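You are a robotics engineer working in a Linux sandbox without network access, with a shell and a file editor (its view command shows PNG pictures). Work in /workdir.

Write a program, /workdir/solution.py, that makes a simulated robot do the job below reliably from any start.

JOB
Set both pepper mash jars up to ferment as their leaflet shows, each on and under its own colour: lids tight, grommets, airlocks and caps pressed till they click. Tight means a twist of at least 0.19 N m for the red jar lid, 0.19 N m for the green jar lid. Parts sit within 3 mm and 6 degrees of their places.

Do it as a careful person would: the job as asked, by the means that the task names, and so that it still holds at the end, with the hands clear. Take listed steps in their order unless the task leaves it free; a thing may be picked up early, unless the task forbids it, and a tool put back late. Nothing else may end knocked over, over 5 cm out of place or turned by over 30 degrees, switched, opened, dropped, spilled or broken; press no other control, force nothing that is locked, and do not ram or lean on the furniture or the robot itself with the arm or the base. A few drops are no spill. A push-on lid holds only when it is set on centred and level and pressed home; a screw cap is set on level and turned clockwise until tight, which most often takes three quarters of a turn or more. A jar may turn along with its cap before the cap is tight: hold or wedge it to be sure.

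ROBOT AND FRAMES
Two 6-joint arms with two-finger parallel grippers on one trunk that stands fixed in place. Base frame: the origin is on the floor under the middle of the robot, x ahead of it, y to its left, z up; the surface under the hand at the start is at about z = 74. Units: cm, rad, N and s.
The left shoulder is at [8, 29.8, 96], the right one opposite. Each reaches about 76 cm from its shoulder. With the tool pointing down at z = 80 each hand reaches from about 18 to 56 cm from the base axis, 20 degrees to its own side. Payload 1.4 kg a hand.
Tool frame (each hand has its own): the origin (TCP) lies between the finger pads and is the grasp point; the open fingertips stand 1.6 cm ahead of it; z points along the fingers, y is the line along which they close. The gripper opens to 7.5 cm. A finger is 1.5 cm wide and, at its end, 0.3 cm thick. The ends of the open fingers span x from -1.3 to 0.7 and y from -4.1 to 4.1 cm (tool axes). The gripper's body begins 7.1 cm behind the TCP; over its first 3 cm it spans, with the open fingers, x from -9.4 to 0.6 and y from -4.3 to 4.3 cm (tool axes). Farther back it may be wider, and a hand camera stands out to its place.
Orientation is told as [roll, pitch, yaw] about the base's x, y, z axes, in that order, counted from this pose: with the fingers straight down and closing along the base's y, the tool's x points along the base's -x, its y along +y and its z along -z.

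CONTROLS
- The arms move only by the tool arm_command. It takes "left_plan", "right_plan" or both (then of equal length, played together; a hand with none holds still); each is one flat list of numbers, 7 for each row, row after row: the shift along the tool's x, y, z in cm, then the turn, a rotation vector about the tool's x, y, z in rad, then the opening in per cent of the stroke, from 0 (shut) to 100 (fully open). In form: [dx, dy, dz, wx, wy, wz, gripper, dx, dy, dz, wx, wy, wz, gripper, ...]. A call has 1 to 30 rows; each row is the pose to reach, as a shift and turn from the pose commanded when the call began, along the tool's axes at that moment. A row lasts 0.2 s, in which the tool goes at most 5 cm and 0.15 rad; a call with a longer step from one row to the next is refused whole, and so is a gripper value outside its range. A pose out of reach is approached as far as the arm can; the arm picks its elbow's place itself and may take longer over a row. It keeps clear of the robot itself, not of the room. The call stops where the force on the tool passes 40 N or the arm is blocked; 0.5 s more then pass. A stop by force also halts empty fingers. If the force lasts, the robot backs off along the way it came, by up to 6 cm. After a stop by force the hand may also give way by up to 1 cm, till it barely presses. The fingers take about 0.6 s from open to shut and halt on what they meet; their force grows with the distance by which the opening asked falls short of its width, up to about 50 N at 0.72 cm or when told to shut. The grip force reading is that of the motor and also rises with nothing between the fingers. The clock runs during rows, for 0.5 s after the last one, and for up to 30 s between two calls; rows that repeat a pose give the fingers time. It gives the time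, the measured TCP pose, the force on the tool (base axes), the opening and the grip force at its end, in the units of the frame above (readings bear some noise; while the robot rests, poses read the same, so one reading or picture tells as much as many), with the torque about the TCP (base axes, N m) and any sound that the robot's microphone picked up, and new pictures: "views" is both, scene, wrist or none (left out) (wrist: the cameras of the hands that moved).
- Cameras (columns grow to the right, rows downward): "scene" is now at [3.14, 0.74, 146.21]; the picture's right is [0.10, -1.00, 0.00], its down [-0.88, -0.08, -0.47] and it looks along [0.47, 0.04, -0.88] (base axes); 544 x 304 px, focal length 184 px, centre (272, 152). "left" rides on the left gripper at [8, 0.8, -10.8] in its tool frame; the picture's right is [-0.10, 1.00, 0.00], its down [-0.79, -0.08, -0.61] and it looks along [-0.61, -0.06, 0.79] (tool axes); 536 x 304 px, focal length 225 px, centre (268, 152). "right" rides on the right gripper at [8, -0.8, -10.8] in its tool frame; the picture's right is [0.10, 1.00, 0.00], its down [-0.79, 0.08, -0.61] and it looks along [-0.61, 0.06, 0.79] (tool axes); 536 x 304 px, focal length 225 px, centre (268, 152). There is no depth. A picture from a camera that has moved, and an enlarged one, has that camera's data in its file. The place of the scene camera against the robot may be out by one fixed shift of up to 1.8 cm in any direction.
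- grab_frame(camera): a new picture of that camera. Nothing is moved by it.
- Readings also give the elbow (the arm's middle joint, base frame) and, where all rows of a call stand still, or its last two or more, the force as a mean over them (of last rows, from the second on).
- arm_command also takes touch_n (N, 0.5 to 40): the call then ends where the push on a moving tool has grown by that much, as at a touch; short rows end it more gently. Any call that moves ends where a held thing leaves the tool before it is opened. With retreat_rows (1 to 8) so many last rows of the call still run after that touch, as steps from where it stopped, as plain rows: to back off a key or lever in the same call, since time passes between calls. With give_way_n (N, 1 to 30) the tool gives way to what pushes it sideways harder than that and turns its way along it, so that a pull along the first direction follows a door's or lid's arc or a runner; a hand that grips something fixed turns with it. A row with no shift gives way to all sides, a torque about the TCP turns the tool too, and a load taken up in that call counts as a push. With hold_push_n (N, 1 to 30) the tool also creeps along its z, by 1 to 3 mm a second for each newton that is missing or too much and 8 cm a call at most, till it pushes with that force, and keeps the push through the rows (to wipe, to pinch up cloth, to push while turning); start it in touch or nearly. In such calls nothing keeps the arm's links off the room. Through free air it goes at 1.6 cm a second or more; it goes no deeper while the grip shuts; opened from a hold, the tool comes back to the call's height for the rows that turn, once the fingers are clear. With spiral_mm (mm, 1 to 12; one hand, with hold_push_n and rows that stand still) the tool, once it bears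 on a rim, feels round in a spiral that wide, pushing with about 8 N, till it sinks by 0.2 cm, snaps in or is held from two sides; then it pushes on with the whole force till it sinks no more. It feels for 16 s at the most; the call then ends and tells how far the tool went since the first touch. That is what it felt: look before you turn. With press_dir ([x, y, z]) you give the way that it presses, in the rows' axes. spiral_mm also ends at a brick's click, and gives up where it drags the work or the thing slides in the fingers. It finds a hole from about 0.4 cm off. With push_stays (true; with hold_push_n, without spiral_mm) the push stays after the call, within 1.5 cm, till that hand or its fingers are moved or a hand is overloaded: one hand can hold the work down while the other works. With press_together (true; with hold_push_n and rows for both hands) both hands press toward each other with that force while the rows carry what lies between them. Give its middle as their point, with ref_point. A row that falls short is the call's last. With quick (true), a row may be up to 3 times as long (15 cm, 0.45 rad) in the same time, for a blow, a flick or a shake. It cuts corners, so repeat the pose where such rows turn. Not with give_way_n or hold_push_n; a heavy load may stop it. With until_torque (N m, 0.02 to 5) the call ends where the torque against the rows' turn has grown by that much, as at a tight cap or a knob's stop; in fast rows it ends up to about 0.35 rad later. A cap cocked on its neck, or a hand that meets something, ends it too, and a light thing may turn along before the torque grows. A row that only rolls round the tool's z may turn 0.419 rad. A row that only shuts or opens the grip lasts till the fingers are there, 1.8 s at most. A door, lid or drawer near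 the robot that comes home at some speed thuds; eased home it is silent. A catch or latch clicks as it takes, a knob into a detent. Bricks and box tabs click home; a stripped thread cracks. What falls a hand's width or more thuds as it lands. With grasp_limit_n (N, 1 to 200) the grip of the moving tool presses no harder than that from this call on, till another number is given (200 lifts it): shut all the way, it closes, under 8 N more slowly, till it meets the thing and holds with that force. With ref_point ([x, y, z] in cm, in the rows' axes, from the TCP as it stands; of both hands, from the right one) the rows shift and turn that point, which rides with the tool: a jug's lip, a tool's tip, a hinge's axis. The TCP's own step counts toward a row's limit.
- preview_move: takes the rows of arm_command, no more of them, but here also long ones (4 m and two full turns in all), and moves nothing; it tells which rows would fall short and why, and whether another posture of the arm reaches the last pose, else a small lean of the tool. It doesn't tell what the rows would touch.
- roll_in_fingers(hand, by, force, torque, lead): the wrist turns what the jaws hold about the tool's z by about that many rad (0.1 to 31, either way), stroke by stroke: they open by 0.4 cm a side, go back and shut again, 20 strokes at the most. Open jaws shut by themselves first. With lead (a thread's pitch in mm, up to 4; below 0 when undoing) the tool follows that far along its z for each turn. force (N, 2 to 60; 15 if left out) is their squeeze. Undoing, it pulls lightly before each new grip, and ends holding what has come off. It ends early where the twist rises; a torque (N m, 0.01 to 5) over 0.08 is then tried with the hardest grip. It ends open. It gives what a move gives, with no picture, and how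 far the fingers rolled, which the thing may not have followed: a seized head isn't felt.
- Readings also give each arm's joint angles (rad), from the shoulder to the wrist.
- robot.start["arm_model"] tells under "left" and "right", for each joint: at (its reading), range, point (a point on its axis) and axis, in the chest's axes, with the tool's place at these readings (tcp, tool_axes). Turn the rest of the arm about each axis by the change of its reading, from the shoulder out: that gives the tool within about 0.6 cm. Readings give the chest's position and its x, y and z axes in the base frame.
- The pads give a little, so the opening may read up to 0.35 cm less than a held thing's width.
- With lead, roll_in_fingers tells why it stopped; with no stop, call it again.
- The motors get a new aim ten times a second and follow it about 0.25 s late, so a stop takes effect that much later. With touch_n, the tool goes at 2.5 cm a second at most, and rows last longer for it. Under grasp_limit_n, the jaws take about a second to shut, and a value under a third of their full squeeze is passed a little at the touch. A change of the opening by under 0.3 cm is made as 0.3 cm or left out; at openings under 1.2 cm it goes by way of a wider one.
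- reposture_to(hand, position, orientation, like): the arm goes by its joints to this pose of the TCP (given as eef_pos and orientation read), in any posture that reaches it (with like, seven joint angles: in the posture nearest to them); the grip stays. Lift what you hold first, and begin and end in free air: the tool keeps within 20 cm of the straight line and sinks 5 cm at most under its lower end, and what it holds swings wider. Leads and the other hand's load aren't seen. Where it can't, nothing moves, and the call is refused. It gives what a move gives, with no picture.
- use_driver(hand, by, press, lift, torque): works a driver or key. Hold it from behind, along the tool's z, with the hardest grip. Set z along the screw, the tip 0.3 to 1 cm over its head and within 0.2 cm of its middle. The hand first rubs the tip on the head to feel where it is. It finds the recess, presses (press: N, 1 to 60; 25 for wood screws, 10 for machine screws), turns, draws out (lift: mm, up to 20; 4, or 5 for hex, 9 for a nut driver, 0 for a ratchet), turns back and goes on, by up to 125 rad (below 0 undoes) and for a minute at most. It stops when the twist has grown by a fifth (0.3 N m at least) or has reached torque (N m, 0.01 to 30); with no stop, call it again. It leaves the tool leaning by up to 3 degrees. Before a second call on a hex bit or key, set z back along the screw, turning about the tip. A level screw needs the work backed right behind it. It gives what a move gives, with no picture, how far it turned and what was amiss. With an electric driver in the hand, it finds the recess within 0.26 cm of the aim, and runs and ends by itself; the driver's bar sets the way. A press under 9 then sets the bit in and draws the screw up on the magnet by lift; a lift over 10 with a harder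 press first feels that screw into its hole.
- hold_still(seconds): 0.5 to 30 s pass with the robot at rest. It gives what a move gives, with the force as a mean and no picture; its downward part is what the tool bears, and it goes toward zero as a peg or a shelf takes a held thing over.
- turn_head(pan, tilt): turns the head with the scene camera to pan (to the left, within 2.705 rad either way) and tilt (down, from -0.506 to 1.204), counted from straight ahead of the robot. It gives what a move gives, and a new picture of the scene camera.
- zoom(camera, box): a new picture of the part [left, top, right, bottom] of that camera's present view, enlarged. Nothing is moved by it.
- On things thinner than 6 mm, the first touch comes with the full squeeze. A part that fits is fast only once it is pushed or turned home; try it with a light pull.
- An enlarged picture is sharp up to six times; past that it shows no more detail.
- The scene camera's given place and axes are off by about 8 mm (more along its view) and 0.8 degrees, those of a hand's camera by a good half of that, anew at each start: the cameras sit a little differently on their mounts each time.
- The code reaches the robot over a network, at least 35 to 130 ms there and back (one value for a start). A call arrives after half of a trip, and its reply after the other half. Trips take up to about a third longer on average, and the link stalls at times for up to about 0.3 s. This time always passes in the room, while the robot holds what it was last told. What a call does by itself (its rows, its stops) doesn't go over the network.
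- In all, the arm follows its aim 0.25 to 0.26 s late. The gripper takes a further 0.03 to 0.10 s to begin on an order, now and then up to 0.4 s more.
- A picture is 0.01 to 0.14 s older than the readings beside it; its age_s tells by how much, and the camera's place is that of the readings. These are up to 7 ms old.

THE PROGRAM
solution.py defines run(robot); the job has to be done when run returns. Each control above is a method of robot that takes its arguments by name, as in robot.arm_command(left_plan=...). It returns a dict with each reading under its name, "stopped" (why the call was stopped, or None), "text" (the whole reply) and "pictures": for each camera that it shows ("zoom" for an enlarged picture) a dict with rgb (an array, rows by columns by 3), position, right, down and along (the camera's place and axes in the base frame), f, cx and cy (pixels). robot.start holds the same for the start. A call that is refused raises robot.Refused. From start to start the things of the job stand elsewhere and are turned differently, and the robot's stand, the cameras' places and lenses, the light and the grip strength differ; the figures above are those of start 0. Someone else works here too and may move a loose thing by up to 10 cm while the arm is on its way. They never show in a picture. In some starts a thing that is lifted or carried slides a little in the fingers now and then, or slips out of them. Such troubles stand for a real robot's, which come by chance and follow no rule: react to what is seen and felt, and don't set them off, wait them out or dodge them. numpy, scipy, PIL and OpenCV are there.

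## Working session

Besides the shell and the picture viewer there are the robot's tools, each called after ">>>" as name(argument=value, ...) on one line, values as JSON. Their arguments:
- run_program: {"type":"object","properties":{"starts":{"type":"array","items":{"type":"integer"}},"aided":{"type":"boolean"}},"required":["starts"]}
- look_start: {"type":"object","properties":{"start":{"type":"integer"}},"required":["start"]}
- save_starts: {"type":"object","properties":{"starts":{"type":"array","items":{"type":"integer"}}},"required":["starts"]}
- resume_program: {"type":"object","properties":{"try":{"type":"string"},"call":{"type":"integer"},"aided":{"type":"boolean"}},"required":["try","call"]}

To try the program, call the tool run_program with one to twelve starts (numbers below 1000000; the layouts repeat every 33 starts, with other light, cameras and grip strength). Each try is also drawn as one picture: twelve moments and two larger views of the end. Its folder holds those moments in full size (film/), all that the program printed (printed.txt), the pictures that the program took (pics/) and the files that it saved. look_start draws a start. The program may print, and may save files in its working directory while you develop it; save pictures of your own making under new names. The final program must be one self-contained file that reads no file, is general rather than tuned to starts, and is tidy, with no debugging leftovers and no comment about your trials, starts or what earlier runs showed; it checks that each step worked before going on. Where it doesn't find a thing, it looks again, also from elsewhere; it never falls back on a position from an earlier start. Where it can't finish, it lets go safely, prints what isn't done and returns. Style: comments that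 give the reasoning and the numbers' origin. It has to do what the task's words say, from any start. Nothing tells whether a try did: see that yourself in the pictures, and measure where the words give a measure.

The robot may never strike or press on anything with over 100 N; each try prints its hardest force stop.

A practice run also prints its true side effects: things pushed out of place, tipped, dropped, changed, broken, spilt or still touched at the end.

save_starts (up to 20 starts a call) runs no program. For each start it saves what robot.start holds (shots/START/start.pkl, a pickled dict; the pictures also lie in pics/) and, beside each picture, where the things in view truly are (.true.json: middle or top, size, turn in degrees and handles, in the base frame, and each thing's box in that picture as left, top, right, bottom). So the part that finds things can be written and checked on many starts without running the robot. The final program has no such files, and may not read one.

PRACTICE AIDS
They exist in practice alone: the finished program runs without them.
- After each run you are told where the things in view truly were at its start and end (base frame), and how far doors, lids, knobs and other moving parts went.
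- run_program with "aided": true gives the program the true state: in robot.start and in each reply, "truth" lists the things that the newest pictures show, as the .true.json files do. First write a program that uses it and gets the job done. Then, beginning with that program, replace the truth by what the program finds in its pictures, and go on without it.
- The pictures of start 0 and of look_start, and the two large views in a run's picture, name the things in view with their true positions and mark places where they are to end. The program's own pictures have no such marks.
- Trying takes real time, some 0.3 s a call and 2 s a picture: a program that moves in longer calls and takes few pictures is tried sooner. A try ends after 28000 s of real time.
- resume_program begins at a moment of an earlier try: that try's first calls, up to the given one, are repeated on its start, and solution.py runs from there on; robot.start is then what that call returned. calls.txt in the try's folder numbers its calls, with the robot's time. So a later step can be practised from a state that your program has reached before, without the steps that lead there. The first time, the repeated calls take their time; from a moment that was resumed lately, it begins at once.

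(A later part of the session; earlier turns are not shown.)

```bash
cd /workdir && cat tmp/e12.py && cat tmp/e9.py && cat tmp/v1.py && cat src/c_shapes.py
```

```text
# lid dropped from over the rim
STEPS[:]=[STEPS[0],("lid","jar",9.15,8.97,8.8,8.4)]
def tru(w,tag):
    w.hand.robot.grab_frame(camera=w.hand.name);rep(tag,w,{})
def lid_fit(bench,seat):
    w=Fitting(bench,seat);hand=w.hand=fetch(bench,seat)
    seat.part,w.hold=hand.held,inverse(hand.held.local)
    w.choose_spin(hand.grasp.opening);bench.travel(hand,w.tool(seat.mouth+1.6));w.shaken();bench.belief.loosen(seat.part,SLIDE);w.look(wide=True)
    for k,r in enumerate((0,0.08,0.12,0.16,0.22) if seat.colour=='red' else (0,0,0.1,0.14,0.3)):
        a=bench.random.uniform(0,6.28);aside=r*np.r_[np.cos(a),np.sin(a),0]
        hand.glide(w.tool(seat.mouth+0.6),speed=3);n=0
        for attempt in range(10):
            w.look();off=np.linalg.norm((seat.part.pose[:3,3]-seat.at(0)[:3,3]-aside)[:2]);_,height,tilt=seat.miss()
            if off<0.04+0.005*attempt and height<seat.mouth+0.55 and height>seat.mouth+0.1: break
            hand.trim(w.bottom,seat.at(seat.mouth+0.35)[:3,3]+aside);n+=1
        tru(w,'HELD r=%.2f n=%d'%(r,n));hold=w.hold
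        let_go(hand,seat.host,spread(0.1,0.3,3,1),by=2);seat.settle(8.45,0.3);bench.belief.loosen(seat.part,spread(0.1,0,3,0))
        tru(w,'FELL');w.shaken();w.look();w.hold=hold
        if k==4: break
        hand.follow(hand.reach(w.tool(np.linspace(w.height,seat.miss()[1],3)))[0])
        w.take_hold()
        hand.follow(hand.reach(w.tool(w.height,np.array([-.05,-.1,-.15,-.15])))[0])
        hand.glide(shift(z=1.5)@hand.pose,speed=2);tru(w,'LIFTED');w.shaken();w.look()
    withdraw(hand);seat.done=True
_fp2=_fp
def _fp(b,seat): return lid_fit(b,seat) if seat.kind=='lid' else _fp2(b,seat)
import traceback
def wrapm(cls,name,after):
    f=getattr(cls,name)
    def g(s,*a,**k):
        c=SPY[0].calls;r=f(s,*a,**k);after(s,r,SPY[0].calls-c,*a);return r
    setattr(cls,name,g)
def rep(tag,w,m=None):
    seat,hand=w.seat,w.hand;part=seat.part
    d=(inverse(seat.at(0))@part.pose);e=part.middle-seat.at(0)[:3,3];tp,th=truth_of(part),truth_of(seat.host);s=''
    if tp and th and m is not None:
        o=carry(frame(turn(2,np.radians(th['yaw']))),seat.centre[:3,3]);s='| true %s z %.2f tilt %s/%s'%((np.array(tp['centre'])-th['centre']-o)[:2],tp['foot_top_z'][0]-th['foot_top_z'][0],tp['tilt'],th['tilt'])
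        if part.kind=='lid': s+=' yaw %d %d'%(tp['yaw'],th['yaw'])
    log('  %s t%.0f est %s z %.2f tilt %.1f %s'%(tag,SPY[0].clock,e[:2],d[2,3] if not hand.held and m is not None else w.height,seat.miss()[2],s),'' if m is None else '#%d met %.2f %.2f'%(NV[0],m.get(part,-1),m.get(seat.host,-1)))
W=[None];TWIST=[0]
def lean_of(h): return np.degrees(np.arccos(-h[2,2]))
wrapm(Fitting,'__init__',lambda s,r,c,*a:(W.__setitem__(0,s),log('==',s.seat.colour,s.seat.kind,'t%.0f'%SPY[0].clock,'call',SPY[0].calls)))
wrapm(Fitting,'choose_spin',lambda s,r,c,*a:log('  at seat',s.hand.name,'lean %.0f'%lean_of(s.hold),'gap',s.hand.gap,'stroke %.0f'%np.degrees(s.stroke),'r %.0f'%np.linalg.norm(s.seat.at(0)[:2,3]-YAW_AXIS[:2]*[1,s.hand.side])))
wrapm(Fitting,'look',lambda s,r,c,*a:rep('look',s,r))
wrapm(Hand,'sink',lambda s,r,c,*a:W[0] and W[0].hand is s and W[0].seat.part and rep('sunk(aim %d, %d) %s'%(AIM[0],c,r),W[0]))
AIM=[0];wrapm(Hand,'take_aim',lambda s,r,c,*a:AIM.__setitem__(0,c))
wrapm(Fitting,'push',lambda s,r,c,*a:log('    push',a[0],'z %.2f'%s.height))
TW=[];wrapm(Fitting,'twist',lambda s,r,c,*a:TW.append(r) if not TW or TW[-1]!=r else 0)
_rel=Fitting.release
def rel(s):
    if TW: log('    twist',' '.join('%d'%(100*x) for x in TW),'z %.2f'%s.height);TW.clear()
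    if s.seat.kind=='weight':
        s.bench.robot.grab_frame(camera=s.hand.name);rep('before release',s,{})
    _rel(s)
Fitting.release=rel
_pick=pick_up
def pick_up(bench,hand,part,grip,hold):
    log('  pick',part.name,part.middle,hand.name,np.array(plan_move.last),'#%d'%NV[0])
    if part.kind=='jar' and TWIST[0]: hold=spun(np.eye(4),np.radians(TWIST[0]))@hold;TWIST[0]*=-1
    _pick(bench,hand,part,grip,hold)
    t=truth_of(part)
    if part.kind=='jar' and t: log('    jar yaw-hand lifted: est %.1f true %.1f'%(wrap(yaw_of(part.pose[:,0])-yaw_of(hand.pose[:,1]),90),wrap(t['yaw']-yaw_of(hand.pose[:,1]),90)))
    log('    picked gap',hand.gap,'hold err',offset_from(inverse(part.local),hold,PINCH)*[1,1,1,57,57,57],'t%.0f'%SPY[0].clock)
_co=close_on
def yaw_of(R): return np.degrees(np.arctan2(R[1],R[0]))
def close_on(hand,part,grip):
    t=truth_of(part)
    if part.kind=='jar' and t: log('    jar yaw-hand: est %.1f true %.1f'%(wrap(yaw_of(part.pose[:,0])-yaw_of(hand.pose[:,1]),90),wrap(t['yaw']-yaw_of(hand.pose[:,1]),90)))
    _co(hand,part,grip)
_fs=follow_slide
def follow_slide(views,part):
    a=part.local;r=_fs(views,part)
    if r: log('    SLID #%d'%(NV[0]+1),offset_from(part.local,a,PINCH)*[1,1,1,57,57,57])
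    return r
_see=see;LOOKS=[0];_look=Bench.look
def look_(s,*a,**k):
    LOOKS[0]+=1;ONCE[0]=1
    try: return _look(s,*a,**k)
    finally: ONCE[0]=0
Bench.look=look_
def see(bench,hand,*things,**k):
    n=LOOKS[0];m=_see(bench,hand,*things,**k)
    if LOOKS[0]>n+1: log('    second look #%d'%NV[0],[round(float(m.get(t,-1)),2) for t in things])
    return m
_fp=fit_part
def fit_part(b,seat):
    try: _fp(b,seat)
    except (Trouble,Overload) as e:
        log('TROUBLE',e,'#%d'%NV[0],'call',SPY[0].calls,[f.name for f in traceback.extract_tb(e.__traceback__) if f.name!='g'][2:]);raise
wrapm(Bench,'survey',lambda s,r,c,*a:log('survey #%d t%.0f missing'%(NV[0],SPY[0].clock),[p.name for p in s.parts if p not in s.known]))
def tb(s,r,c,*a): log('bearings #%d'%NV[0],'table',s.table.pose[:2,3],'stand err',[(p.middle-truth_of(p)['centre'])[:2] for p in s.known if p.kind=='stand' and truth_of(p)],[np.degrees(h.error[:6]).round(1) for h in s.hands])
wrapm(Bench,'look_round',tb)
_run=run
def run(robot):
    try: _run(Spy(robot));log('END t%.0f'%SPY[0].clock)
    except Exception: log('CRASH',traceback.format_exc())
_sa=set_aside
def set_aside(bench,part):
    log('== aside',part.name,'t%.0f'%SPY[0].clock,'call',SPY[0].calls)
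    try: _sa(bench,part)
    except (Trouble,Overload) as e: log('TROUBLE',e,'#%d'%NV[0]);raise
def shows(s,hand,jar):
    r=_sm(s,hand,jar)
    if not r: log('    NO MASH #%d'%NV[0],jar.middle,truth_of(jar) and truth_of(jar)['centre'])
    return r
_sm=Bench.shows_mash;Bench.shows_mash=shows
def V(**k):
    s=jar(**k)
    def f(j): j.shape=s
    return f
VAR={'now':V(),'blur.05':V(blur=.05),'glass':V(glass=True),'glass.05':V(glass=True,blur=.05),'gl+base':V(glass=True,base=True,blur=.05)}


# ---------------------------------------------------------------------------
# The shapes of the things. Sizes are in cm, measured in close-up pictures.
# A thing's own frame has its origin under its middle, and z points up as it is fitted.
# ---------------------------------------------------------------------------

TABLE_Z, TABLE_SIZE = 74.0, (63.3, 73.7)


class Shape:
    """Edges that show in a picture, and the solids behind them.

    Edges are rings (radius, height), the outlines of barrels (radius, from, to, and x and y if
    they are off the axis) and of cones (ring, ring), and lines (point, point); the true ones
    may be off by blur.
    Solids are drums (radius, from, to) and boxes (low corner, high corner).
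    Where a thing is of glass, only the boxes of its filling hide edges.
    """

    def __init__(self, rings=(), barrels=(), cones=(), lines=(), drums=(), boxes=(), filling=None, blur=0.03):
        self.rings, self.drums, self.boxes, self.blur = rings, drums, boxes, blur
        self.cones = [((r, z0), (r, z1), centre or (0, 0)) for r, z0, z1, *centre in barrels] + [(*cone, (0, 0)) for cone in cones]
        self.opaque = (drums, boxes) if filling is None else ((), filling)
        self.lines = np.array(lines, float).reshape(-1, 2, 3)
        corners = [(s * r, s * r, z) for r, z0, z1 in drums for s, z in ((-1, z0), (1, z1))]
        corners += [corner for box in boxes for corner in box]
        self.low, self.high = np.min(corners, 0), np.max(corners, 0)
        self.middle = (self.low + self.high) / 2
        self.size = np.linalg.norm(self.high - self.low) / 2

    def distance(self, points):
        """How far points in the shape's frame lie outside it."""
        out, height = np.hypot(points[..., 0], points[..., 1]), points[..., 2]
        beyond = [np.stack([out - r, np.maximum(z0 - height, height - z1)], -1) for r, z0, z1 in self.drums]
        beyond += [np.maximum(low - points, points - high) for low, high in self.boxes]
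        return np.min([np.linalg.norm(np.maximum(b, 0), axis=-1) + np.minimum(b.max(-1), 0) for b in beyond], 0)

    def skin(self):
        """Points round the ends of the solids, which stand for a carried thing."""
        around = np.arange(12) * np.pi / 6
        points = [(r * np.cos(a), r * np.sin(a), z) for r, z0, z1 in self.drums for z in (z0, z1) for a in around]
        for low, high in self.boxes:
            points += list(lattice(low, high))
        return np.array(points)


def lattice(low, high):
    """27 points that fill a box."""
    return np.stack(np.meshgrid(*np.linspace(low, high, 3).T), -1).reshape(-1, 3)


def oblong(x, y, half_x, half_y, z, trim):
    """The four edges of a level rectangle, each shortened by trim at both ends."""
    a, b = half_x - trim, half_y - trim
    return ([((x - a, y + s * half_y, z), (x + a, y + s * half_y, z)) for s in (-1, 1)]
            + [((x + s * half_x, y - b, z), (x + s * half_x, y + b, z)) for s in (-1, 1)])


def block(x, y, half_x, half_y, z0, z1):
    return np.array([(x - half_x, y - half_y, z0), (x + half_x, y + half_y, z1)])


def finger_shape(side):
    """The outline of one finger as its hand's camera sees it; the pad lies in y = 0."""
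    lines = np.array(FINGER_LINES) * [1, side, 1]
    return Shape(lines=lines, boxes=[block(0, side * 0.5, 2.0, 0.5, -3.5, 1.5)], filling=[])


FINGER_LINES = [((-0.67, 0, 1.2), (-1.82, 0, -0.1)), ((-2.15, 0, -0.7), (-3.85, 0, -3.4)),
                ((0.7, 0.23, 1.3), (0.9, 0.46, -0.9)), ((1.0, 0.47, -1.5), (1.25, 1.39, -4.4))]
POCKET_X, POCKET_Y, POCKET_FLOOR = 5.79, 0.57, 1.0
LABEL_Y = -4.26
LEAFLET_LEAN = np.radians(30)

SHAPES = {
    "stand": Shape(
        lines=oblong(0, 0, 11.5, 5.56, POCKET_FLOOR, 0.3) + oblong(0, 0, 11.42, 5.48, 0, 0.3)
        + [edge for x in (-POCKET_X, POCKET_X) for edge in oblong(x, POCKET_Y, 3.68, 3.68, 3.13, 0.2)
           + oblong(x, POCKET_Y, 2.88, 2.88, 3.13, 0.2) + oblong(x, LABEL_Y, 3.45, 0.87, POCKET_FLOOR, 0.1)],
        boxes=[block(0, 0, 11.43, 5.49, 0, POCKET_FLOOR)]
        + [block(x, POCKET_Y, 3.68, 3.68, 0, 3.13) for x in (-POCKET_X, POCKET_X)]),
    "rack": Shape(
        lines=oblong(0, 0, 2.8, 2.8, 0.44, 0.2) + oblong(0, 0, 1.36, 1.36, 2.32, 0.1)
        + oblong(0, 0, 0.54, 0.54, 2.32, 0.05),
        boxes=[block(0, 0, 2.8, 2.8, 0, 0.44), block(0, 0, 1.36, 1.36, 0, 2.32)]),
    "jar": Shape(
        rings=[(2.42, 9.1), (2.12, 9.1)],
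        barrels=[(2.39, 7.6, 9.1)] + [(0.72, 0.8, 5.6, x, y) for x in (-1.82, 1.82) for y in (-1.82, 1.82)],
        lines=oblong(0, 0, 2.54, 2.54, 5.72, 0.7) + oblong(0, 0, 2.54, 2.54, 0.43, 0.7),
        drums=[(2.42, 7.0, 9.15)], boxes=[block(0, 0, 2.8, 2.8, 0, 7.2)], blur=0.12,
        filling=[block(0, 0, x, y, 0.43, 5.72) for x, y in ((2.53, 1.85), (2.32, 2.32), (1.85, 2.53))]),
    "weight": Shape(
        rings=[(1.91, 0), (1.91, 0.75), (1.76, 0.9), (0.72, 2.1)], barrels=[(1.91, 0, 0.75)],
        cones=[((0.62, 0.9), (0.73, 2.05))], drums=[(1.91, 0, 0.75), (1.76, 0, 0.9), (0.62, 0, 2.14), (0.7, 1.8, 2.1)]),
    "lid": Shape(
        rings=[(2.8, 1.73), (0.72, 1.73), (2.78, 0)], barrels=[(2.78, 0, 1.73)], drums=[(2.78, 0, 1.73)]),
    "grommet": Shape(
        rings=[(1.19, 1.5), (0.54, 1.5), (1.19, 0.52), (0.71, 0)], barrels=[(1.19, 0.52, 1.5), (0.71, 0, 0.5)],
        drums=[(1.19, 0.52, 1.5), (0.71, 0, 0.6)]),
    "airlock": Shape(
        rings=[(1.69, 2.19), (1.69, 2.49), (1.67, 6.71), (0.42, 0.02), (0.47, 1.68), (0.85, 1.68)],
        barrels=[(1.66, 2.2, 6.6), (0.47, 0.15, 1.6)], cones=[((0.87, 1.68), (1.69, 2.19))],
        drums=[(1.69, 2.19, 6.7), (0.45, 0, 2.0), (0.85, 1.68, 2.2), (1.25, 1.95, 2.2)], blur=0.05),
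    "bell": Shape(
        rings=[(0.96, 2.94), (1.11, 2.78), (1.11, 0)], barrels=[(1.11, 0, 2.78)],
        drums=[(1.11, 0, 2.78), (0.96, 0, 2.94)]),
    "cap": Shape(
        rings=[(1.85, 1.54), (1.97, 1.41), (1.97, 0)], barrels=[(1.97, 0, 1.41)],
        drums=[(1.97, 0, 1.41), (1.85, 0, 1.54)]),
    "leaflet": Shape(
        lines=[((0, y, 0.5), (0, y, 30.0)) for y in (-21.0, 21.0)] + [((0, -20.5, 0), (0, 20.5, 0))],
        boxes=[block(0.3, 0, 0.3, 21.0, 0, 30.6)], blur=0.15),
    "finished jar": Shape(drums=[(2.9, 0, 10.8), (2.0, 10.8, 17.6)]),
    "left finger": finger_shape(1),
    "right finger": finger_shape(-1),
}
```

```bash
cd /workdir && cat src/g_hand.py src/j_job.py
```

```text
# ---------------------------------------------------------------------------
# A hand: where it truly is, and how to move it in spite of its soft joints
# ---------------------------------------------------------------------------

# From the readings while stepping in free air and while pressing on the table: a joint is a
# spring (N m/rad) with friction (N m), which grows by a share of the torque that it bears.
STIFFNESS = np.array([80.0, 80.0, 80.0, 10.0, 10.0, 10.0])
FRICTION = np.array([0.28, 0.26, 0.28, 0.06, 0.055, 0.055])
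FRICTION_SHARE = np.array([0.085, 0.085, 0.085, 0.04, 0.085, 0.085])
PULSE_GAIN = np.array([0.4, 0.7, 0.3, 0.1, 0.4, 0.4])  # how much more than a small step its pulse must be
# From pictures of known things: the true angles differ from the read ones by fixed offsets,
# by a slack that changes with the posture, by backlash at the base and by give at the wrist.
OFFSET, SLACK = np.radians([1.0, 1.7, 1.7, 1.7, 1.7, 2.0]), np.radians([0.1, 0.08, 0.1, 0.14, 0.14, 0.14])
BACKLASH, WRIST_GIVE = 0.003, 0.005
FULL_GAP = 7.5
# Rough weights: the link (see links()), how many joints carry it, its middle, and newtons.
WEIGHTS = [(0, 2, (0, 0, 13), 14.0), (1, 3, (0, 0, 12), 10.0), (2, 4, (0, 0, 4), 7.0), (4, 6, (-4.4, 0, -10.5), 11.0)]

# Slices through a finger: height along the tool, its two edges, and its thickness.
FINGER = np.array([(1.55, -0.3, 0.65, 0.3), (0.8, -1.1, 0.72, 0.42), (0.0, -1.9, 0.8, 0.5), (-1.0, -2.6, 0.9, 0.65),
                   (-2.0, -3.3, 1.0, 1.05), (-3.2, -4.1, 1.15, 1.5), (-4.6, -6.0, 1.3, 2.05), (-6.0, -8.5, 1.4, 2.5)])


def finger_points(gap, grow=0.0):
    """Points on both fingers in the tool's frame: finger, slice, point, coordinate."""
    return np.array([[[(x, s * (gap / 2 + y), z + grow) for x in (far - grow, (far + near) / 2, near + grow)
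                       for y in (-grow, thick + grow)] for z, far, near, thick in FINGER] for s in (-1, 1)])


def own_weight(q, side):
    """The torques (N m) with which the joints hold the arm up."""
    frames, screws, total = links(q, side), jacobian(q, side), 0.0
    for link, joints, middle, weight in WEIGHTS:
        lever = np.cross((frames[link] @ np.r_[middle, 1.0])[..., :3], UP)
        total = total + weight * (np.arange(6) < joints) * (screws[..., 2, :] + (lever[..., None] * screws[..., 3:, :]).sum(-2)) / 100
    return total


class Trouble(Exception):
    """A step went wrong in a way that calls for a new look at the table."""


class Overload(Trouble):
    """The robot has stopped a move."""


class Hand:
    def __init__(self, robot, belief, name):
        self.robot, self.belief, self.name, self.side = robot, belief, name, SIDE[name]
        self.error = np.zeros(12)  # offsets, then slack
        self.flank = 0.0  # the way the base joint last turned, -1 to 1
        self.held = self.grasp = self.taken = None  # the part, its grip, and the tool's pose on it at first
        self.load, self.opening = 0.0, FULL_GAP
        self.sounds, self.dropped = "", False
        self.take(robot.start)
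        self.aim = self.read
        belief.enrol(self, np.r_[OFFSET, SLACK])
        self.picture = robot.start["pictures"][name]
        mount = inverse(self.read) @ camera_pose(self.picture)
        self.camera = Node(belief, self, self.pose @ mount, spread(0.45, 0.45, 0.4, 0.4))
        self.fingers = [Thing(self, kind, None, self.pose @ shift(y=side * FULL_GAP / 2), np.zeros(6))
                        for kind, side in (("left finger", 1), ("right finger", -1))]

    def take(self, reply):
        """The joint angles are read more finely than the tool's orientation, and its position more finely still."""
        self.gap = reply[self.name + "_finger_gap"]
        self.force, self.moment = np.array(reply[self.name + "_contact_force"]), np.array(reply[self.name + "_moment"])
        q = np.delete(reply[self.name + "_joint angles"], 2)
        place = forward(q, self.side)[:3, 3]
        self.read_angles = q + 0.8 * np.linalg.pinv((about(place) @ jacobian(q, self.side))[:3], 0.1) @ (reply[self.name + "_eef_pos"] - place)
        self.read = forward(self.read_angles, self.side)
        self.nudge(np.zeros(12))

    def misreading(self, q, flank):
        """True less read joint angles."""
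        sag = own_weight(q, self.side) * [0, 0, 0, -WRIST_GIVE, 0, 0]
        return self.error[:6] + self.error[6:] + sag - np.multiply.outer(flank, [BACKLASH, 0, 0, 0, 0, 0])

    def dead_band(self, q, effort=0.0):
        """How far each joint trails its aim."""
        return (FRICTION + FRICTION_SHARE * np.abs(own_weight(q, self.side) + effort)) / STIFFNESS

    def burden(self, q):
        return torques(q, self.side, carry(self.held.local, self.held.pivot), self.load * UP) if self.load else 0.0

    def nudge(self, step):
        self.error = self.error + step
        self.angles = self.read_angles + self.misreading(self.read_angles, self.flank)
        self.pose = forward(self.angles, self.side)
        self.screws = jacobian(self.angles, self.side)

    def slopes(self):
        slopes = np.zeros((6, len(self.belief.covariance)))
        slopes[:, self.block] = np.c_[self.screws, self.screws]
        return slopes

    def reach(self, poses):
        """True joint angles for true poses, and how far the joints keep from their limits (rad).

        A nearly straight elbow has little reach left, so there 9 cm of reach count as one rad.
        Folded past 2.8 rad, the arm meets itself.
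        """
        q, margin = solve(poses, self.side)
        read = q - self.error[:6]
        room = np.minimum(read - JOINT_LOW, JOINT_HIGH - [0, 0, 0.25, 0, 0, 0] - read).min(-1)
        bend = np.minimum(q, read)[..., 2] - ELBOW_STRAIGHT
        reserve = (UPPER_ARM + FOREARM) * (1 - np.cos(bend / 2)) * np.sign(bend) / 9
        return q, np.where(q[..., 2] > ELBOW_STRAIGHT, np.minimum(room, reserve), margin - 0.2)

    def send(self, aims, **options):
        """Plays aims for the read joint angles, in as many rows as their steps need."""
        aims = np.clip(np.r_[[solve(self.aim, self.side)[0]], aims], JOINT_LOW + [0.01, 0.01, 0.08, 0.01, 0.01, 0.01], JOINT_HIGH - 0.01)
        poses = forward(aims, self.side)
        steps = inverse(poses[:-1]) @ poses[1:]
        counts = np.maximum(np.linalg.norm(steps[:, :3, 3], axis=1) / 4.6, np.linalg.norm(rotvec(steps[:, :3, :3]), axis=1) / 0.135)
        poses = forward(np.concatenate([np.linspace(a, b, int(count) + 2)[1:]
                                        for a, b, count in zip(aims, aims[1:], counts)]), self.side)
        for part in np.array_split(poses, -(-len(poses) // 30)):
            rows = inverse(self.aim) @ part
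            rows = np.c_[rows[:, :3, 3], rotvec(rows[:, :3, :3]), np.full(len(part), 100 * self.opening / FULL_GAP)]
            reply = self.robot.arm_command(**{self.name + "_plan": rows.ravel().tolist()}, **options)
            self.take(reply)
            self.sounds += str(reply.get("heard") or "")
            self.aim = part[-1]
            if reply["stopped"]:
                self.dropped |= "left the tool" in reply["stopped"]
                self.stay()
                raise Overload(reply["stopped"])

    def stay(self):
        """A stop leaves the robot with an aim that it doesn't tell, so it is given a known one."""
        self.aim = self.read
        try:
            self.take(self.robot.reposture_to(
                hand=self.name, position=self.aim[:3, 3].tolist(), like=np.insert(self.read_angles, 2, 0).tolist(),
                orientation=Rotation.from_matrix(self.aim[:3, :3] @ TOOL_DOWN).as_euler("xyz").tolist()))
        except self.robot.Refused:
            pass  # the unknown aim is less than a centimetre from here

    def move(self, aims, steps):
        """Plays the aims, and books what the steps of the joints do to their backlash and slack."""
        start = self.read_angles[0]
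        try:
            self.send(aims)
        finally:
            for step in steps[:, 0] + (self.read_angles[0] - start - steps[:, 0].sum()) / len(steps):
                self.flank = np.clip(self.flank + step / BACKLASH, -1, 1)
            keep = 0.95 * np.exp(-np.abs(steps).sum(0).max() / 0.3)
            self.error[6:] *= keep
            self.belief.loosen(self, np.r_[np.full(6, 1e-4), SLACK * np.sqrt(1 - keep ** 2)], np.repeat([1.0, keep], 6))
            self.nudge(np.zeros(12))

    def follow(self, path, push=0.0, at=(0.0, 0.0, 0.0)):
        """Goes through true joint angles, one set a row, leading each joint by its dead band.

        Meanwhile a point of the tool is to push down with so many newtons.
        Just aiming lower would also push sideways, by half as much.
        """
        steps = np.diff(np.r_[[self.angles], path], axis=0)
        ways, flanks = [np.zeros(6)], [self.flank]
        for step in steps:
            ways.append(np.clip(ways[-1] + step / 0.002, -1, 1))
            flanks.append(np.clip(flanks[-1] + step[0] / 0.001, -1, 1))
        effort = torques(path, self.side, at, -np.multiply.outer(push, UP)) + self.burden(path)
        leads = self.dead_band(path, effort) * ways[1:]
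        self.move(path - self.misreading(path, np.array(flanks[1:])) + leads + effort / STIFFNESS, steps)

    def jog(self, step):
        """Moves some joints a little and rests all of them in the middle of their dead bands.

        A short pulse lands within 3 mrad; a slow ramp sticks and slips, and scatters twice as far.
        """
        burden = self.burden(self.angles)
        rest = self.read_angles + step + burden / STIFFNESS
        pulse = np.sign(step) * (self.dead_band(self.angles, burden) + 0.002) + np.clip(PULSE_GAIN * step, -0.01, 0.01)
        self.move(np.array([rest + pulse, rest]), step[None])

    def glide(self, *poses, speed=8.0):
        """Goes straight through the poses at so many cm/s, easing off at the end."""
        path, start = [], self.pose
        for pose in poses:
            step = offset_from(pose, start, np.zeros(3))
            rows = int(np.ceil(max(np.linalg.norm(step[:3]), 15 * np.linalg.norm(step[3:])) / (0.2 * speed) + 0.01))
            share = np.arange(1, rows + 1) / rows
            if pose is poses[-1]:
                share = np.sin(np.arange(1, rows + 2) / (rows + 1) * np.pi / 2)
            path.append(between(start, pose, share))
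            start = pose
        self.follow(solve(np.concatenate(path), self.side)[0])

    def shoulder_step(self, angles, point, height):
        """The step of the shoulder alone that takes a point of the tool to the height."""
        step = np.zeros(6)
        for _ in range(2):
            place = carry(forward(angles + step, self.side), point)
            step[1] += (height - place[2]) / (about(place) @ jacobian(angles + step, self.side))[2, 1]
        return step

    def take_aim(self, goal, point, over, within=0.05):
        """Hovers so that sink() will land a point of the tool where the goal has it.

        A move of all joints scatters by a millimetre, since the big ones stick and slip. So
        the wrist makes the last corrections, and then only the shoulder moves.
        Tells whether the hand had to move.
        """
        height = carry(goal, point)[2]
        scale = np.r_[within, within, 0.01, np.radians([1.2, 1.2, 0.8])]
        for attempt in range(10):
            landing = self.angles + self.shoulder_step(self.angles, point, height)
            miss = offset_from(goal, forward(landing, self.side), point) / scale
            if max(np.hypot(*miss[:2]) / (1 + attempt / 10), *np.abs(miss[3:]) / (1 + attempt / 3)) < 1:
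                break
            slopes = about(carry(goal, point)) @ jacobian(landing, self.side) / scale[:, None]
            step = np.linalg.lstsq(slopes, miss, rcond=None)[0]
            step[np.abs(step) < [0.012, 0, 0.014, 0, 0, 0]] = 0
            free = [1, 3, 4, 5]
            step[free] += np.linalg.lstsq(slopes[:, free], miss - slopes @ step, rcond=None)[0]
            step[np.abs(step) < [0, 9, 0, 0.0013, 0.0013, 0.005]] = 0
            if abs(carry(forward(self.angles + step, self.side), point)[2] - height - over) > 0.5 * over:
                step += self.shoulder_step(self.angles + step, point, height + over)
            self.jog(step)
        return attempt > 0

    def trim(self, point, place):
        """Takes a point of the tool to the place by the wrist, and by the shoulder if the height calls for it."""
        here, step = carry(self.pose, point), np.zeros(6)
        miss, slopes = place - here, (about(here) @ self.screws)[:3]
        step[3:5] = np.linalg.lstsq(slopes[:2, 3:5], miss[:2], rcond=0.2)[0]
        if abs(miss[2] - slopes[2] @ step) > 0.12:
            step[[1, 3, 4]] = np.linalg.lstsq(slopes[:, [1, 3, 4]], miss, rcond=0.05)[0]
        self.jog(np.where(np.abs(step) < 0.0013, 0, step))

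    def sink(self, point, height, within=0.08, stride=0.9):
        """Takes a point of the tool up or down to the height by the shoulder alone.

        Tells whether it got there; on what is in the way it presses with about 2 N.
        """
        for _ in range(6):
            before = carry(self.pose, point)[2]
            if abs(height - before) < within:
                return True
            way = np.clip(height - before, -stride, stride)
            self.jog(self.shoulder_step(self.angles, point, before + way))
            if abs(way) > 0.3 and (carry(self.pose, point)[2] - before) / way < 0.25:
                break
        return False

    def grip(self, opening, force=None):
        self.opening = float(np.clip(opening, 0, FULL_GAP))
        self.send(solve(self.aim, self.side)[0][None], **({"grasp_limit_n": force} if force else {}))

    def finger_hulls(self):
        """For each finger the corners of two convex pieces that enclose it."""
        fingers = carry(self.pose, finger_points(self.gap, 0.08 + 2 * self.camera.doubt(self)))
        return [[finger[part].reshape(-1, 3) for part in (slice(0, 4), slice(3, 8))] for finger in fingers]


# ---------------------------------------------------------------------------
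# Picking a part up and putting it down
# ---------------------------------------------------------------------------

JAR_WEIGHT = 2.9  # N, from how far the joints give under it; the other parts are too light to tell


def has_slid(hand):
    """Less than this is made up for by the aim; more calls for a new grip."""
    slide = offset_from(hand.held.local, inverse(hand.taken), carry(hand.taken, PINCH))
    return np.linalg.norm(slide[:3]) > 0.8 or abs(slide[4]) > np.radians(12)


def least_share(bench, thing):
    """The share of met edges under which a thing isn't where it is thought to be.

    Glass meets fewer of them, and so does what the fingers or other parts cover.
    """
    return 0.42 if bench.loose(thing) and thing.kind not in ("jar", "weight", "stand") else 0.25


def see(bench, hand, part, *host, wide=False):
    """Looks at the part and its host, and once more with a wider search if one doesn't show.

    The glass of a jar may hardly show, so the stand bears witness for a jar that is in it.
    """
    witnesses = [thing.parent if thing.kind == "jar" else thing for thing in host]
    for attempt in range(2):
        met = bench.look(hand, part, *host, wide=wide or attempt > 0)
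        missing = [thing for thing in [part] + witnesses if met.get(thing, 1.0) < least_share(bench, thing)]
        if part.kind == "jar" and bench.loose(part) and not bench.shows_mash(hand, part):
            missing = [part]
        if not missing:
            if hand.held and has_slid(hand):
                raise Trouble(f"the {part.name} has slid in the fingers")
            return met
        for thing in missing:
            if thing is part and not bench.loose(part):
                bench.belief.loosen(part, spread(0.4, 0.3, 4, 6))
            else:
                bench.belief.loosen(bench.stack(thing)[0], spread(0.8, 0, 0, 5))
    if bench.loose(missing[0]):
        bench.known.remove(missing[0])
    raise Trouble(f"the {missing[0].name} is not where it should be")


def lookout(bench, hand, part, tool):
    """A pose back from the grip that shows the whole part, with the fingers higher than any loose jar.

    It is as like the grip as may be, since the errors of the joints change with the posture.
    """
    outward = (part.middle - YAW_AXIS * [1, hand.side, 1])[:2]
    plain = tool_pose(tool[:3, 3], np.arctan2(*outward[::-1]), np.radians([20, 50]))
    turned = np.concatenate([[tool]] + [between(tool, pose, [0.3, 0.6, 1.0]) for pose in plain])
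    poses = np.concatenate([shift(z=up) @ turned @ shift(z=-back) for back in (7, 10, 13, 16) for up in (0, 2, 4, 6)])
    q, margin = hand.reach(poses)
    room = bench.clearance(hand, q, hand.opening)
    view = View(hand.picture, hand.camera)
    skin = carry(hand.pose @ inverse(poses) @ part.pose, part.shape.skin())  # as it would stand before the camera
    score = np.minimum(margin / 0.15, 1) + np.minimum(room / 2.5, 1) + np.minimum(poses[:, 2, 3] - 86, 0) / 6
    score += 3 * view.inside(view.project(skin), 15).mean(1) - 9 * ((margin < 0.03) | (room < 0.3))
    score -= np.linalg.norm(poses[:, :3, 3] - tool[:3, 3], axis=1) / 50 + np.linalg.norm(poses[:, :3, :3] - tool[:3, :3], axis=(1, 2))
    return poses[np.argmax(score)]


def close_on(hand, part, grip):
    hand.grip(0, min(grip.squeeze, 6))  # under 8 N the fingers close slowly and jolt nothing
    if grip.squeeze > 6:
        hand.grip(0, grip.squeeze)
    pinched, closing = carry(part.pose, grip.height * UP), hand.pose[:3, 1]
    pose, skew, extra = part.pose, 0.0, 0.15 * grip.width
    if grip.skews.any():
        # A barrel that is taken askew turns square to the pads as far as the gap tells; they are 2 cm wide.
        skew = wrap(np.arctan2(pose[1, 2], pose[0, 2]) - np.arctan2(closing[1], closing[0]) - np.pi / 2, np.pi)
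        widest = grip.width * (1 / np.cos(skew) - 1) + 2.0 * abs(np.tan(skew))
        pose = nudged(pose, np.r_[np.zeros(5), -skew * np.clip(1 - (hand.gap - grip.width) / widest, 0, 1)], pinched)
        extra += widest
    if not 0.6 * grip.width < hand.gap < grip.width + extra:
        hand.grip(grip.opening)
        raise Trouble(f"the fingers missed the {part.name}")
    centred = frame(p=closing * (closing @ (hand.pose[:3, 3] - pinched))) @ pose
    part.put(hand, centred, np.r_[0.15, 0.05, 0.15, np.radians([1.5, 2.5, 1.5]) + 0.2 * abs(skew)])
    hand.held, hand.grasp, hand.taken, hand.dropped = part, grip, inverse(part.local), False


def pick_up(bench, hand, part, grip, hold):
    bench.make_way(hand)
    hand.opening = grip.opening
    bench.travel(hand, lookout(bench, hand, part, part.pose @ hold))
    bench.belief.loosen(part, spread(0.15, 0, 0, 2))
    see(bench, hand, part, wide=True)
    # Someone may have moved it meanwhile, so it is looked at before the fingers come down beside it.
    tips = carry(part.pose @ hold, finger_points(grip.opening))[..., 2].min()
    for over in (carry(part.pose, part.shape.skin())[:, 2].max() + 0.7 - tips, 0.7):
        tool, spare = shift(z=over) @ part.pose @ hold, [bench.top] + bench.stack(part)
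        if over == 0.7 or ease(bench, hand, tool, grip.opening, spare) > 0:
            bench.travel(hand, tool, spare)
            see(bench, hand, part)
    hand.take_aim(part.pose @ hold, PINCH, 0.7, within=0.08)
    hand.sink(PINCH, carry(part.pose @ hold, PINCH)[2], within=0.12, stride=0.45)
    close_on(hand, part, grip)
    hand.load = JAR_WEIGHT * (part.kind == "jar")
    hand.glide(shift(z=2.5) @ hand.pose, speed=5)
    see(bench, hand, part)


def let_go(hand, parent, sigma, by=1.3):
    part = hand.held
    pose = part.pose
    hand.held, hand.load = None, 0.0
    hand.grip(hand.grasp.width + by)
    part.put(parent, pose, sigma)


def withdraw(hand):
    hand.glide(shift(z=2.0) @ hand.pose @ shift(z=-1.5), speed=6)


def put_down(bench, hand, spots):
    """Puts the held part down at the one of the spots that suits the hand best.

    One that has swung far in the fingers may have to be set on its edge and tip the last bit.
    """
    part, opening = hand.held, hand.grasp.width + 1.3
    poses = spun(spots[:, None], SPINS).reshape(-1, 4, 4)
    skin, fingers = carry(part.local, part.shape.skin()), finger_points(opening).reshape(-1, 3)
    for hold in between(inverse(part.local), hand.taken, [0, 0.4, 0.7, 1]):
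        tools = poses @ hold
        bottom, tips = ((tools[:, 2, :3] @ points.T).min(1) for points in (skin, fingers))
        tools[:, 2, 3] = TABLE_Z - np.minimum(bottom, tips - 0.15)
        fall = np.maximum(bottom - tips + 0.15, 0)
        score = ease(bench, hand, tools, opening, [bench.top]) * np.exp(-fall / 0.3) * (fall < 2.5)
        if score.max() > 0:
            break
    else:
        raise Trouble(f"there is no place to put the {part.name} down")
    tool, pose = tools[np.argmax(score)], poses[np.argmax(score)]
    bench.travel(hand, shift(z=2.0) @ tool)
    bench.look(hand, part, wide=True)
    points = np.r_[carry(part.local, part.shape.skin()), fingers]
    lowest = points[np.argmin(points @ hand.pose[2, :3])]
    hand.glide(shift(z=TABLE_Z + 0.5 - carry(tool, lowest)[2]) @ tool, speed=4)
    hand.load = 0.0
    hand.sink(lowest, TABLE_Z - 0.25, within=0.15, stride=0.4)
    pose[:2, 3] = part.pose[:2, 3]
    let_go(hand, bench.table, np.zeros(6))
    part.put(bench.table, pose, spread(0.3, 0.02, 0.2, 6))
    withdraw(hand)


def movable(bench):
    return [part for part in bench.known if part.kind in STANDING and bench.loose(part)]


def set_aside(bench, part):
    hand, grip, hold, spot = plan_move(bench, part, None)
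    pick_up(bench, hand, part, grip, hold)
    put_down(bench, hand, spot[None])


def clear_the_way(bench):
    """Parts that the finished jars would cut off are fetched out while that can still be done."""
    for part in movable(bench):
        with bench.imagine(more=bench.to_come):
            later = pick_ease(bench, part)
        if part.kind != "jar" and later < 0.2 and pick_ease(bench, part) > max(1.5 * later, 0):
            set_aside(bench, part)


def inspect(bench, part):
    """Looks at the part from near by."""
    hand = min(bench.hands, key=lambda hand: np.linalg.norm(part.middle - YAW_AXIS * [1, hand.side, 1]))
    outward = (part.middle - YAW_AXIS * [1, hand.side, 1])[:2]
    bench.make_way(hand)
    hand.opening = FULL_GAP
    bench.travel(hand, lookout(bench, hand, part, tool_pose(part.middle, np.arctan2(*outward[::-1]), np.radians(55))))
    bench.belief.loosen(part, spread(0.5, 0, 0, 3))
    see(bench, hand, part, wide=True)


def make_room(bench, part):
    """Sets aside a neighbour that keeps the fingers from the part."""
    for other in sorted(movable(bench), key=lambda other: np.linalg.norm(other.middle - part.middle))[:5]:
        with bench.imagine(less=[other]):
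            helps = other is not part and pick_ease(bench, part) > 0
        if helps and pick_ease(bench, other) > 0:
            return set_aside(bench, other)


def fetch(bench, seat):
    """Gives a hand that holds the part for the seat in such a way that it reaches the seat."""
    for _ in range(4):
        parts = [part for part in bench.known if part.kind == seat.kind and part.colour in (seat.colour, None)
                 and (bench.loose(part) or part is seat.part)]
        if not parts:
            raise Trouble(f"no {seat.kind} is to be seen")
        part = min(parts, key=lambda part: np.linalg.norm(part.middle - seat.at(0)[:3, 3]) + 99 * (pick_ease(bench, part) <= 0))
        for remedy in (inspect, make_room):  # from afar, its place is known to a centimetre only
            if pick_ease(bench, part) <= 0:
                remedy(bench, part)
        hand, grip, hold, spot = plan_move(bench, part, seat, shun=0.4 * seat.failures)
        pick_up(bench, hand, part, grip, hold)
        if spot is None:
            return hand
        put_down(bench, hand, spot[None])
    raise Trouble(f"no grip on the {part.name} reaches its place")
```

```bash
cd /workdir && cat src/i_grips.py src/l_run.py && cat tmp/y5.py
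```

```text
# ---------------------------------------------------------------------------
# Choosing a hand and a grip that suit both the part's place and its goal
# ---------------------------------------------------------------------------

SPINS = np.radians(np.arange(0, 360, 6))
LEANS = np.arange(0, 81, 5)


class Grip:
    """A way to hold a part across its axis, at several leans of the fingers against that axis.

    Where the part stands, the fingertips are at the given height over its bottom. Where it
    lies, they pinch that height of its axis and reach past it by depth; they close level but
    for one of the rolls, and square to the axis but for one of the skews.
    A grip may stop short of the axis, and a fussy one is loath to lean far.
    """

    def __init__(self, width, squeeze, height, leans=LEANS, depth=None, rolls=(), skews=(0,), room=1.7, short=0.0, fussy=0.4):
        self.width, self.squeeze, self.height, self.opening = width, squeeze, height, min(width + room, FULL_GAP)
        self.leans, self.lying, self.fussy = np.radians(leans), depth is not None, fussy
        self.rolls, self.skews = np.radians(np.r_[0, rolls, np.negative(rolls)]), np.radians(skews)
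        self.holds = tool_pose(np.zeros(3), 0.0, self.leans)  # the tool's poses in the part's frame
        self.holds[:, :3, 3] = (-short, 0, height) - self.holds[:, :3, :3] @ PINCH
        tips = carry(self.holds, finger_points(0).reshape(-1, 3))
        if self.lying:
            side = np.sign(self.leans)
            self.holds[:, 0, 3] += side * (depth - (side[:, None] * tips[..., 0]).max(1))
        else:
            self.holds[:, 2, 3] += height - tips[..., 2].min(1)

    def tools(self, pose, any_turn=False):
        """The tool's poses on a part at that pose, by lean and by turn about the part's axis.

        A part that is yet to be put there can have any turn, so fewer poses stand for all.
        """
        if abs(pose[2, 2]) > 0.7:
            return spun(pose, SPINS[::3] if any_turn else SPINS) @ self.holds[:, None]
        level = np.arctan2(-pose[2, 1], -pose[2, 0])  # its x then points down, and the fingers close level
        tools = spun(pose, level + np.pi * (self.leans < 0)[:, None] + self.rolls) @ self.holds[:, None]
        if any_turn:
            return tools[:, :1]
        return np.concatenate([nudged(tools, np.r_[np.zeros(5), skew], carry(pose, self.height * UP)) for skew in self.skews], 1)


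# The first grip of each list also serves to fit the part; the others only draw it nearer.
# The fingertips stay clear of the table, of the lid under a grommet and of the shoulders of a
# jar. Rubber and thin parts get a light squeeze; the full one flattens a grommet to half its width.
STANDING = {"jar": [Grip(4.84, 50, 7.65)] + [Grip(4.84, 50, 8.2, np.arange(58, 81, 2), short=short) for short in (0.2, 1.0)],
            "weight": [Grip(1.44, 30, 1.45, fussy=4)], "lid": [Grip(5.56, 50, 0.5)], "grommet": [Grip(2.38, 3, 0.72)],
            "airlock": [Grip(3.38, 45, 4.7)], "bell": [Grip(2.22, 15, 2.05)], "cap": [Grip(3.94, 20, 0.5)]}
# An airlock that lies across the arm's reach or by a wall needs fingers that close aslant. The
# table leaves room for that if they go less deep, and most at the stem.
ACROSS = np.r_[np.arange(45, 156, 5), -np.arange(45, 156, 5)]
LYING = {"airlock": [Grip(3.38, 45, 4.6, ACROSS, depth=1.25, rolls=[10]),
                     Grip(3.38, 45, 4.45, ACROSS, depth=0.55, rolls=[8, 16, 23], room=1.2),
                     Grip(0.94, 30, 0.7, np.r_[-155:-59:5, 120:156:5], depth=0.55, rolls=[12, 24, 34, 42, 50]),
                     Grip(3.38, 45, 4.45, ACROSS, depth=0.55, rolls=[8, 14], skews=[-30, -20, 20, 30], room=2.6)]}


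def grips_for(part):
    return (STANDING if part.pose[2, 2] > 0.7 else LYING)[part.kind]


def spun(pose, spins):
    return pose @ frame(turn(2, spins))


def ease(bench, hand, tools, opening, spare, limit=600):
    """How well the arm takes each of the tool poses: 1 is with ease, under 0 not at all."""
    flat = tools.reshape(-1, 4, 4)
    q, margin = hand.reach(flat)
    # Past the limits, the wrist should not be bent far aside and the fingers should close level.
    score = np.minimum((margin - 0.04) / 0.25, 1) * (1 - 0.15 * (q[:, 4] - np.pi / 2) ** 2 - 0.02 * q[:, 5] ** 2)
    score *= 1 - 0.8 * np.abs(flat[:, 2, 1])
    score[(flat[:, 2] @ np.c_[finger_points(opening).reshape(-1, 3), np.ones(96)].T).min(1) < TABLE_Z + 0.1] = -1
    chosen = np.flatnonzero(score > 0)
    for some in np.array_split(chosen, len(chosen) // limit + 1) if len(chosen) else ():
        room = bench.clearance(hand, q[some], opening, spare)
        score[some] = np.where(room > 0.15, score[some] * (np.minimum(room / 1.5, 1) * 0.9 + 0.1 * room / FAR), room - 0.15)
    return score.reshape(tools.shape[:-2])


def seat_ease(bench, hand, grip, seat):
    """The ease of each lean and spin at the seat and just above it."""
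    spare = bench.stack(seat.host)
    score = np.minimum(*(ease(bench, hand, grip.tools(seat.at(height)), grip.opening, spare)
                         for height in (seat.release, seat.mouth + 1.5)))
    if seat.kind == "lid":  # it is turned on at once, clockwise
        score = np.min([np.roll(score, steps, 1) for steps in range(7)], 0)
    return np.where(score > 0, score * lean_ease(grip), score)


def lean_ease(grip):
    """A moderate lean shows the camera most and loads the wrist least. From 77 degrees on, the lid hides the grommet."""
    best = np.radians(50 if grip.lying else 22)
    return np.where((grip.leans < 0) | (grip.leans > np.radians(76)), -1, np.exp(-grip.fussy * (grip.leans - best) ** 2))[:, None]


def pick_ease(bench, part):
    spare = [bench.top] + bench.stack(part)
    return max(ease(bench, hand, grip.tools(part.pose), grip.opening, spare).max()
               for grip in grips_for(part) for hand in bench.hands)


def free_spots(bench, part):
    """Poses in which the part could be put down on the table."""
    low, high = bench.extent
    poses = resting_poses(part.kind)[::3 if part.kind == "airlock" else 99]
    radius = np.linalg.norm(carry(poses[0], part.shape.skin())[:, :2], axis=1).max()
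    points = level_grid(low + 6, np.minimum(high - 5, (72, 99)), 4.0).reshape(-1, 3) + UP
    for other in bench.known:
        if other is not part:
            points = points[other.shape.distance(carry(inverse(other.pose), points)) > radius + 1.2]
    return (frame(p=points * [1, 1, 0])[:, None] @ poses).reshape(-1, 4, 4)


def both(a, b):
    """The ease of two poses that are both needed."""
    return np.where(np.minimum(a, b) > 0, 0.8 * np.minimum(a, b) + 0.2 * np.maximum(a, b), 0)


def plan_move(bench, part, seat, shun=0.0):
    """Gives a hand, a grip, the tool's pose in the part's frame, and where to put the part down
    first, if at all. Without a seat, the part is only to be set aside.
    With shun, chance has that much of a say, so that a new try differs."""
    def for_hands(tools, grip):
        return np.array([ease(bench, hand, tools, grip.opening, spare) for hand in bench.hands])

    def at_spots(grip):
        with bench.imagine(more=[] if seat else bench.to_come):
            return np.moveaxis(for_hands(np.array([grip.tools(pose, True) for pose in spots]), grip).max(3), 1, 0)

    spare, grips = [bench.top] + bench.stack(part), grips_for(part)
    seats = np.array([seat_ease(bench, hand, grips[0], seat) if seat else lean_ease(grips[0]) for hand in bench.hands])
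    if not seat:
        onward = 0.0
    elif part.kind == "jar":  # square, so it fits its pocket in four ways only
        onward = np.max([np.roll(seats, quarter * len(SPINS) // 4, 2) for quarter in range(4)], 0)
    else:
        onward = seats.max(2, keepdims=True)
    score = both(for_hands(grips[0].tools(part.pose), grips[0]), onward)
    best, grip, spot = score.max(), grips[0], None
    if best < 0.4:
        spots = free_spots(bench, part)
        spots = spots[np.linalg.norm(carry(spots, [part.pivot])[:, 0] - part.middle, axis=1) > (0 if seat else 10)]
        again = at_spots(grips[0])
        then = both(again, seats.max(2)).max((1, 2))
        # Where no one stop will do, any stop that gives the next plan much choice is a gain.
        gain = then + 0.02 * (again > 0.3).mean((1, 2))
        for rank, way in enumerate(grips):
            pick = for_hands(way.tools(part.pose), way)
            if pick.max() > 0 and best < 0.6 * 0.7 ** rank:
                stop = at_spots(way) if rank else again
                worth = both(both(pick.max(2), stop).max((1, 2)), gain) * np.where(then > 0, 0.6, 0.01) * 0.7 ** rank
                if worth.max() > best:
                    best, at = worth.max(), np.argmax(worth)
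                    score, grip, spot = both(pick, stop[at][..., None]), way, spots[at]
    if score.max() <= 0:
        raise Trouble(f"the {part.name} is out of reach")
    score = score * (1 + shun * bench.random.random(score.shape))
    side, lean, spin = np.unravel_index(np.argmax(score), score.shape)
    plan_move.last = (score.max(), np.degrees(grip.leans[lean]), grips.index(grip), seats.max())
    return bench.hands[side], grip, inverse(part.pose) @ grip.tools(part.pose)[lean, spin], spot


# ---------------------------------------------------------------------------
# The job
# ---------------------------------------------------------------------------

TRIES = 6  # for each step


def free_hands(bench, seat):
    """After a step has broken off: leaves a held part in its seat or on the table, and backs away."""
    for hand in bench.hands:
        part = hand.held
        if part:
            hand.grip(0, hand.grasp.squeeze)
            if hand.dropped or hand.gap < 0.4 * hand.grasp.width:
                let_go(hand, bench.table, np.zeros(6), by=2.5)
                bench.known.remove(part)
            elif part is seat.part and seat.has_taken():
                let_go(hand, seat.host, spread(0.1, 0.2, 2, 1))
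            else:
                withdraw(hand)
                put_down(bench, hand, free_spots(bench, part))
        if bench.clearance(hand, hand.angles[None], hand.gap)[0] < 1.0:
            withdraw(hand)


def start_afresh(bench, seat):
    """Gets the hands empty and clear and checks the table. Tells whether that has worked."""
    for _ in range(3):
        try:
            free_hands(bench, seat)
            bench.survey()
            return True
        except (Trouble, bench.robot.Refused) as trouble:
            print(f"While backing off: {trouble}")
    return False


def work_through(bench, seats):
    """Does the steps in their order. Where one fails for good, the other jar is still finished."""
    going = {"red", "green"}
    for seat in seats:
        while not seat.done and seat.colour in going:
            try:
                if bench.stand not in bench.known:
                    raise Trouble("the stand is not to be seen")
                if seat.failures < 2:
                    clear_the_way(bench)
                fit_part(bench, seat)
            except (Trouble, bench.robot.Refused) as trouble:
                print(f"{seat.colour} {seat.kind}: {trouble}")
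                seat.failures += 1
                if not start_afresh(bench, seat):
                    going.clear()
                if seat.failures == TRIES:
                    going.discard(seat.colour)
    start_afresh(bench, seats[-1])


def run(robot):
    try:
        bench = Bench(robot)
    except (Trouble, robot.Refused) as trouble:
        print(f"Nothing is done, since the first look at the table failed: {trouble}")
        return
    seats = {}
    for kind, host, *heights in STEPS:
        for colour in ("red", "green"):
            seats[kind, colour] = Seat(colour, seats.get((host, colour), bench.stand), kind, *heights)
    work_through(bench, list(seats.values()))
    for seat in seats.values():
        if not seat.done:
            print(f"Not done: the {seat.kind} of the {seat.colour} jar")
import dev
from dev import *
import sys
from multiprocessing import Pool
S=pickle.load(open('tmp/jarset.pkl','rb'))
def yaw(P): return np.degrees(np.arctan2(P[1,0],P[0,0]))
def jar(glass=False,blur=.12,neck=True,gr=1.0,gw=2.8,base=False):
    b=[(2.39,7.6,9.1)]+[(0.72,0.8,5.6,x,y) for x in (-1.82,1.82) for y in (-1.82,1.82)]
    l=oblong(0,0,2.54,2.54,5.72,0.7)+oblong(0,0,2.54,2.54,0.43,0.7)
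    if glass: b+=[(gr,0.8,6.4,x,y) for x in (-gw+gr,gw-gr) for y in (-gw+gr,gw-gr)]
    if base: l+=oblong(0,0,gw,gw,0.05,1.0)
    return Shape(rings=[(2.42,9.1),(2.12,9.1)],barrels=b,lines=l,drums=[(2.42,7.0,9.15)],boxes=[block(0,0,2.8,2.8,0,7.2)],blur=blur,filling=[block(0,0,x,y,0.43,5.72) for x,y in ((2.53,1.85),(2.32,2.32),(1.85,2.53))])
exec(open(sys.argv[1]).read())
def job(a):
    i,(run,n,col,kind)=a
    try: views,things,scenery,now=load_fit(run,n)
    except Exception: return None
    j=[t for t in things if t.name==col+' jar'];st=[t for t in scenery if t.kind=='stand']
    if not j or not st: return None
    j,st=j[0],st[0];t,ts=truth_of(j,now),truth_of(st,now);B=j.belief
    if not t or not ts or (kind=='loose' and np.linalg.norm((j.middle-st.middle-t['centre']+ts['centre'])[:2])>1.5): return None
    c=shift(POCKET_X*(1 if col=='green' else -1),POCKET_Y)[:3,3];rng=np.random.default_rng(i);out=[]
    ty=t['yaw']-ts['yaw']+yaw(st.pose)
    def err():
        e=(j.middle-carry(st.pose,c))-(np.array(t['centre'])-ts['centre']-turn(2,np.radians(ts['yaw']))@c)
        return np.r_[e[:2],j.pose[2,3]-st.pose[2,3]-t['foot_top_z'][0]+74,wrap(yaw(j.pose)-yaw(st.pose)-t['yaw']+ts['yaw'],90)]
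    e=err();d=rng.normal(size=4)*[.2,.2,.1*(kind=='held'),4];w=np.r_[d[:3]-e[:3]*(kind=='held'),0,0,np.radians(d[3]-e[3])]
    j.pose=nudged(j.pose,w,j.middle);B.loosen(j,np.r_[.2,.2,.2,np.radians([3,3,3])] if kind=='held' else spread(.2,0,0,4));s0=B.state();out.append(np.r_[err(),0])
    for name,f in VAR.items():
        B.restore(s0);f(j)
        for _ in range(2): m=fit(views,[j,st],scenery,{j,st})
        out.append(np.r_[err(),m.get(j,np.zeros(1)).max()])
    return kind,col,np.array(out)
with Pool(2) as p: R=[r for r in p.map(job,list(enumerate(S))[::int(sys.argv[2])]) if r]
for kind in ('held','loose'):
  for col in ('red','green'):
    E=np.array([r[2] for r in R if r[:2]==(kind,col)]);print(kind,col,len(E))
    for k,name in enumerate(['prior']+list(VAR)):
        e=E[:,k];r=np.hypot(e[:,0],e[:,1])
        print('   %-12s'%name,('xy rms %.2f p90 %.2f z %.2f±%.2f'%(np.sqrt((r**2).mean()),np.percentile(r,90),e[:,2].mean(),e[:,2].std()) if kind=='held' else ''),'yaw rms %.1f p90 %.1f'%(np.sqrt((e[:,3]**2).mean()),np.percentile(abs(e[:,3]),90)),'met %.2f'%e[:,4].mean())
```

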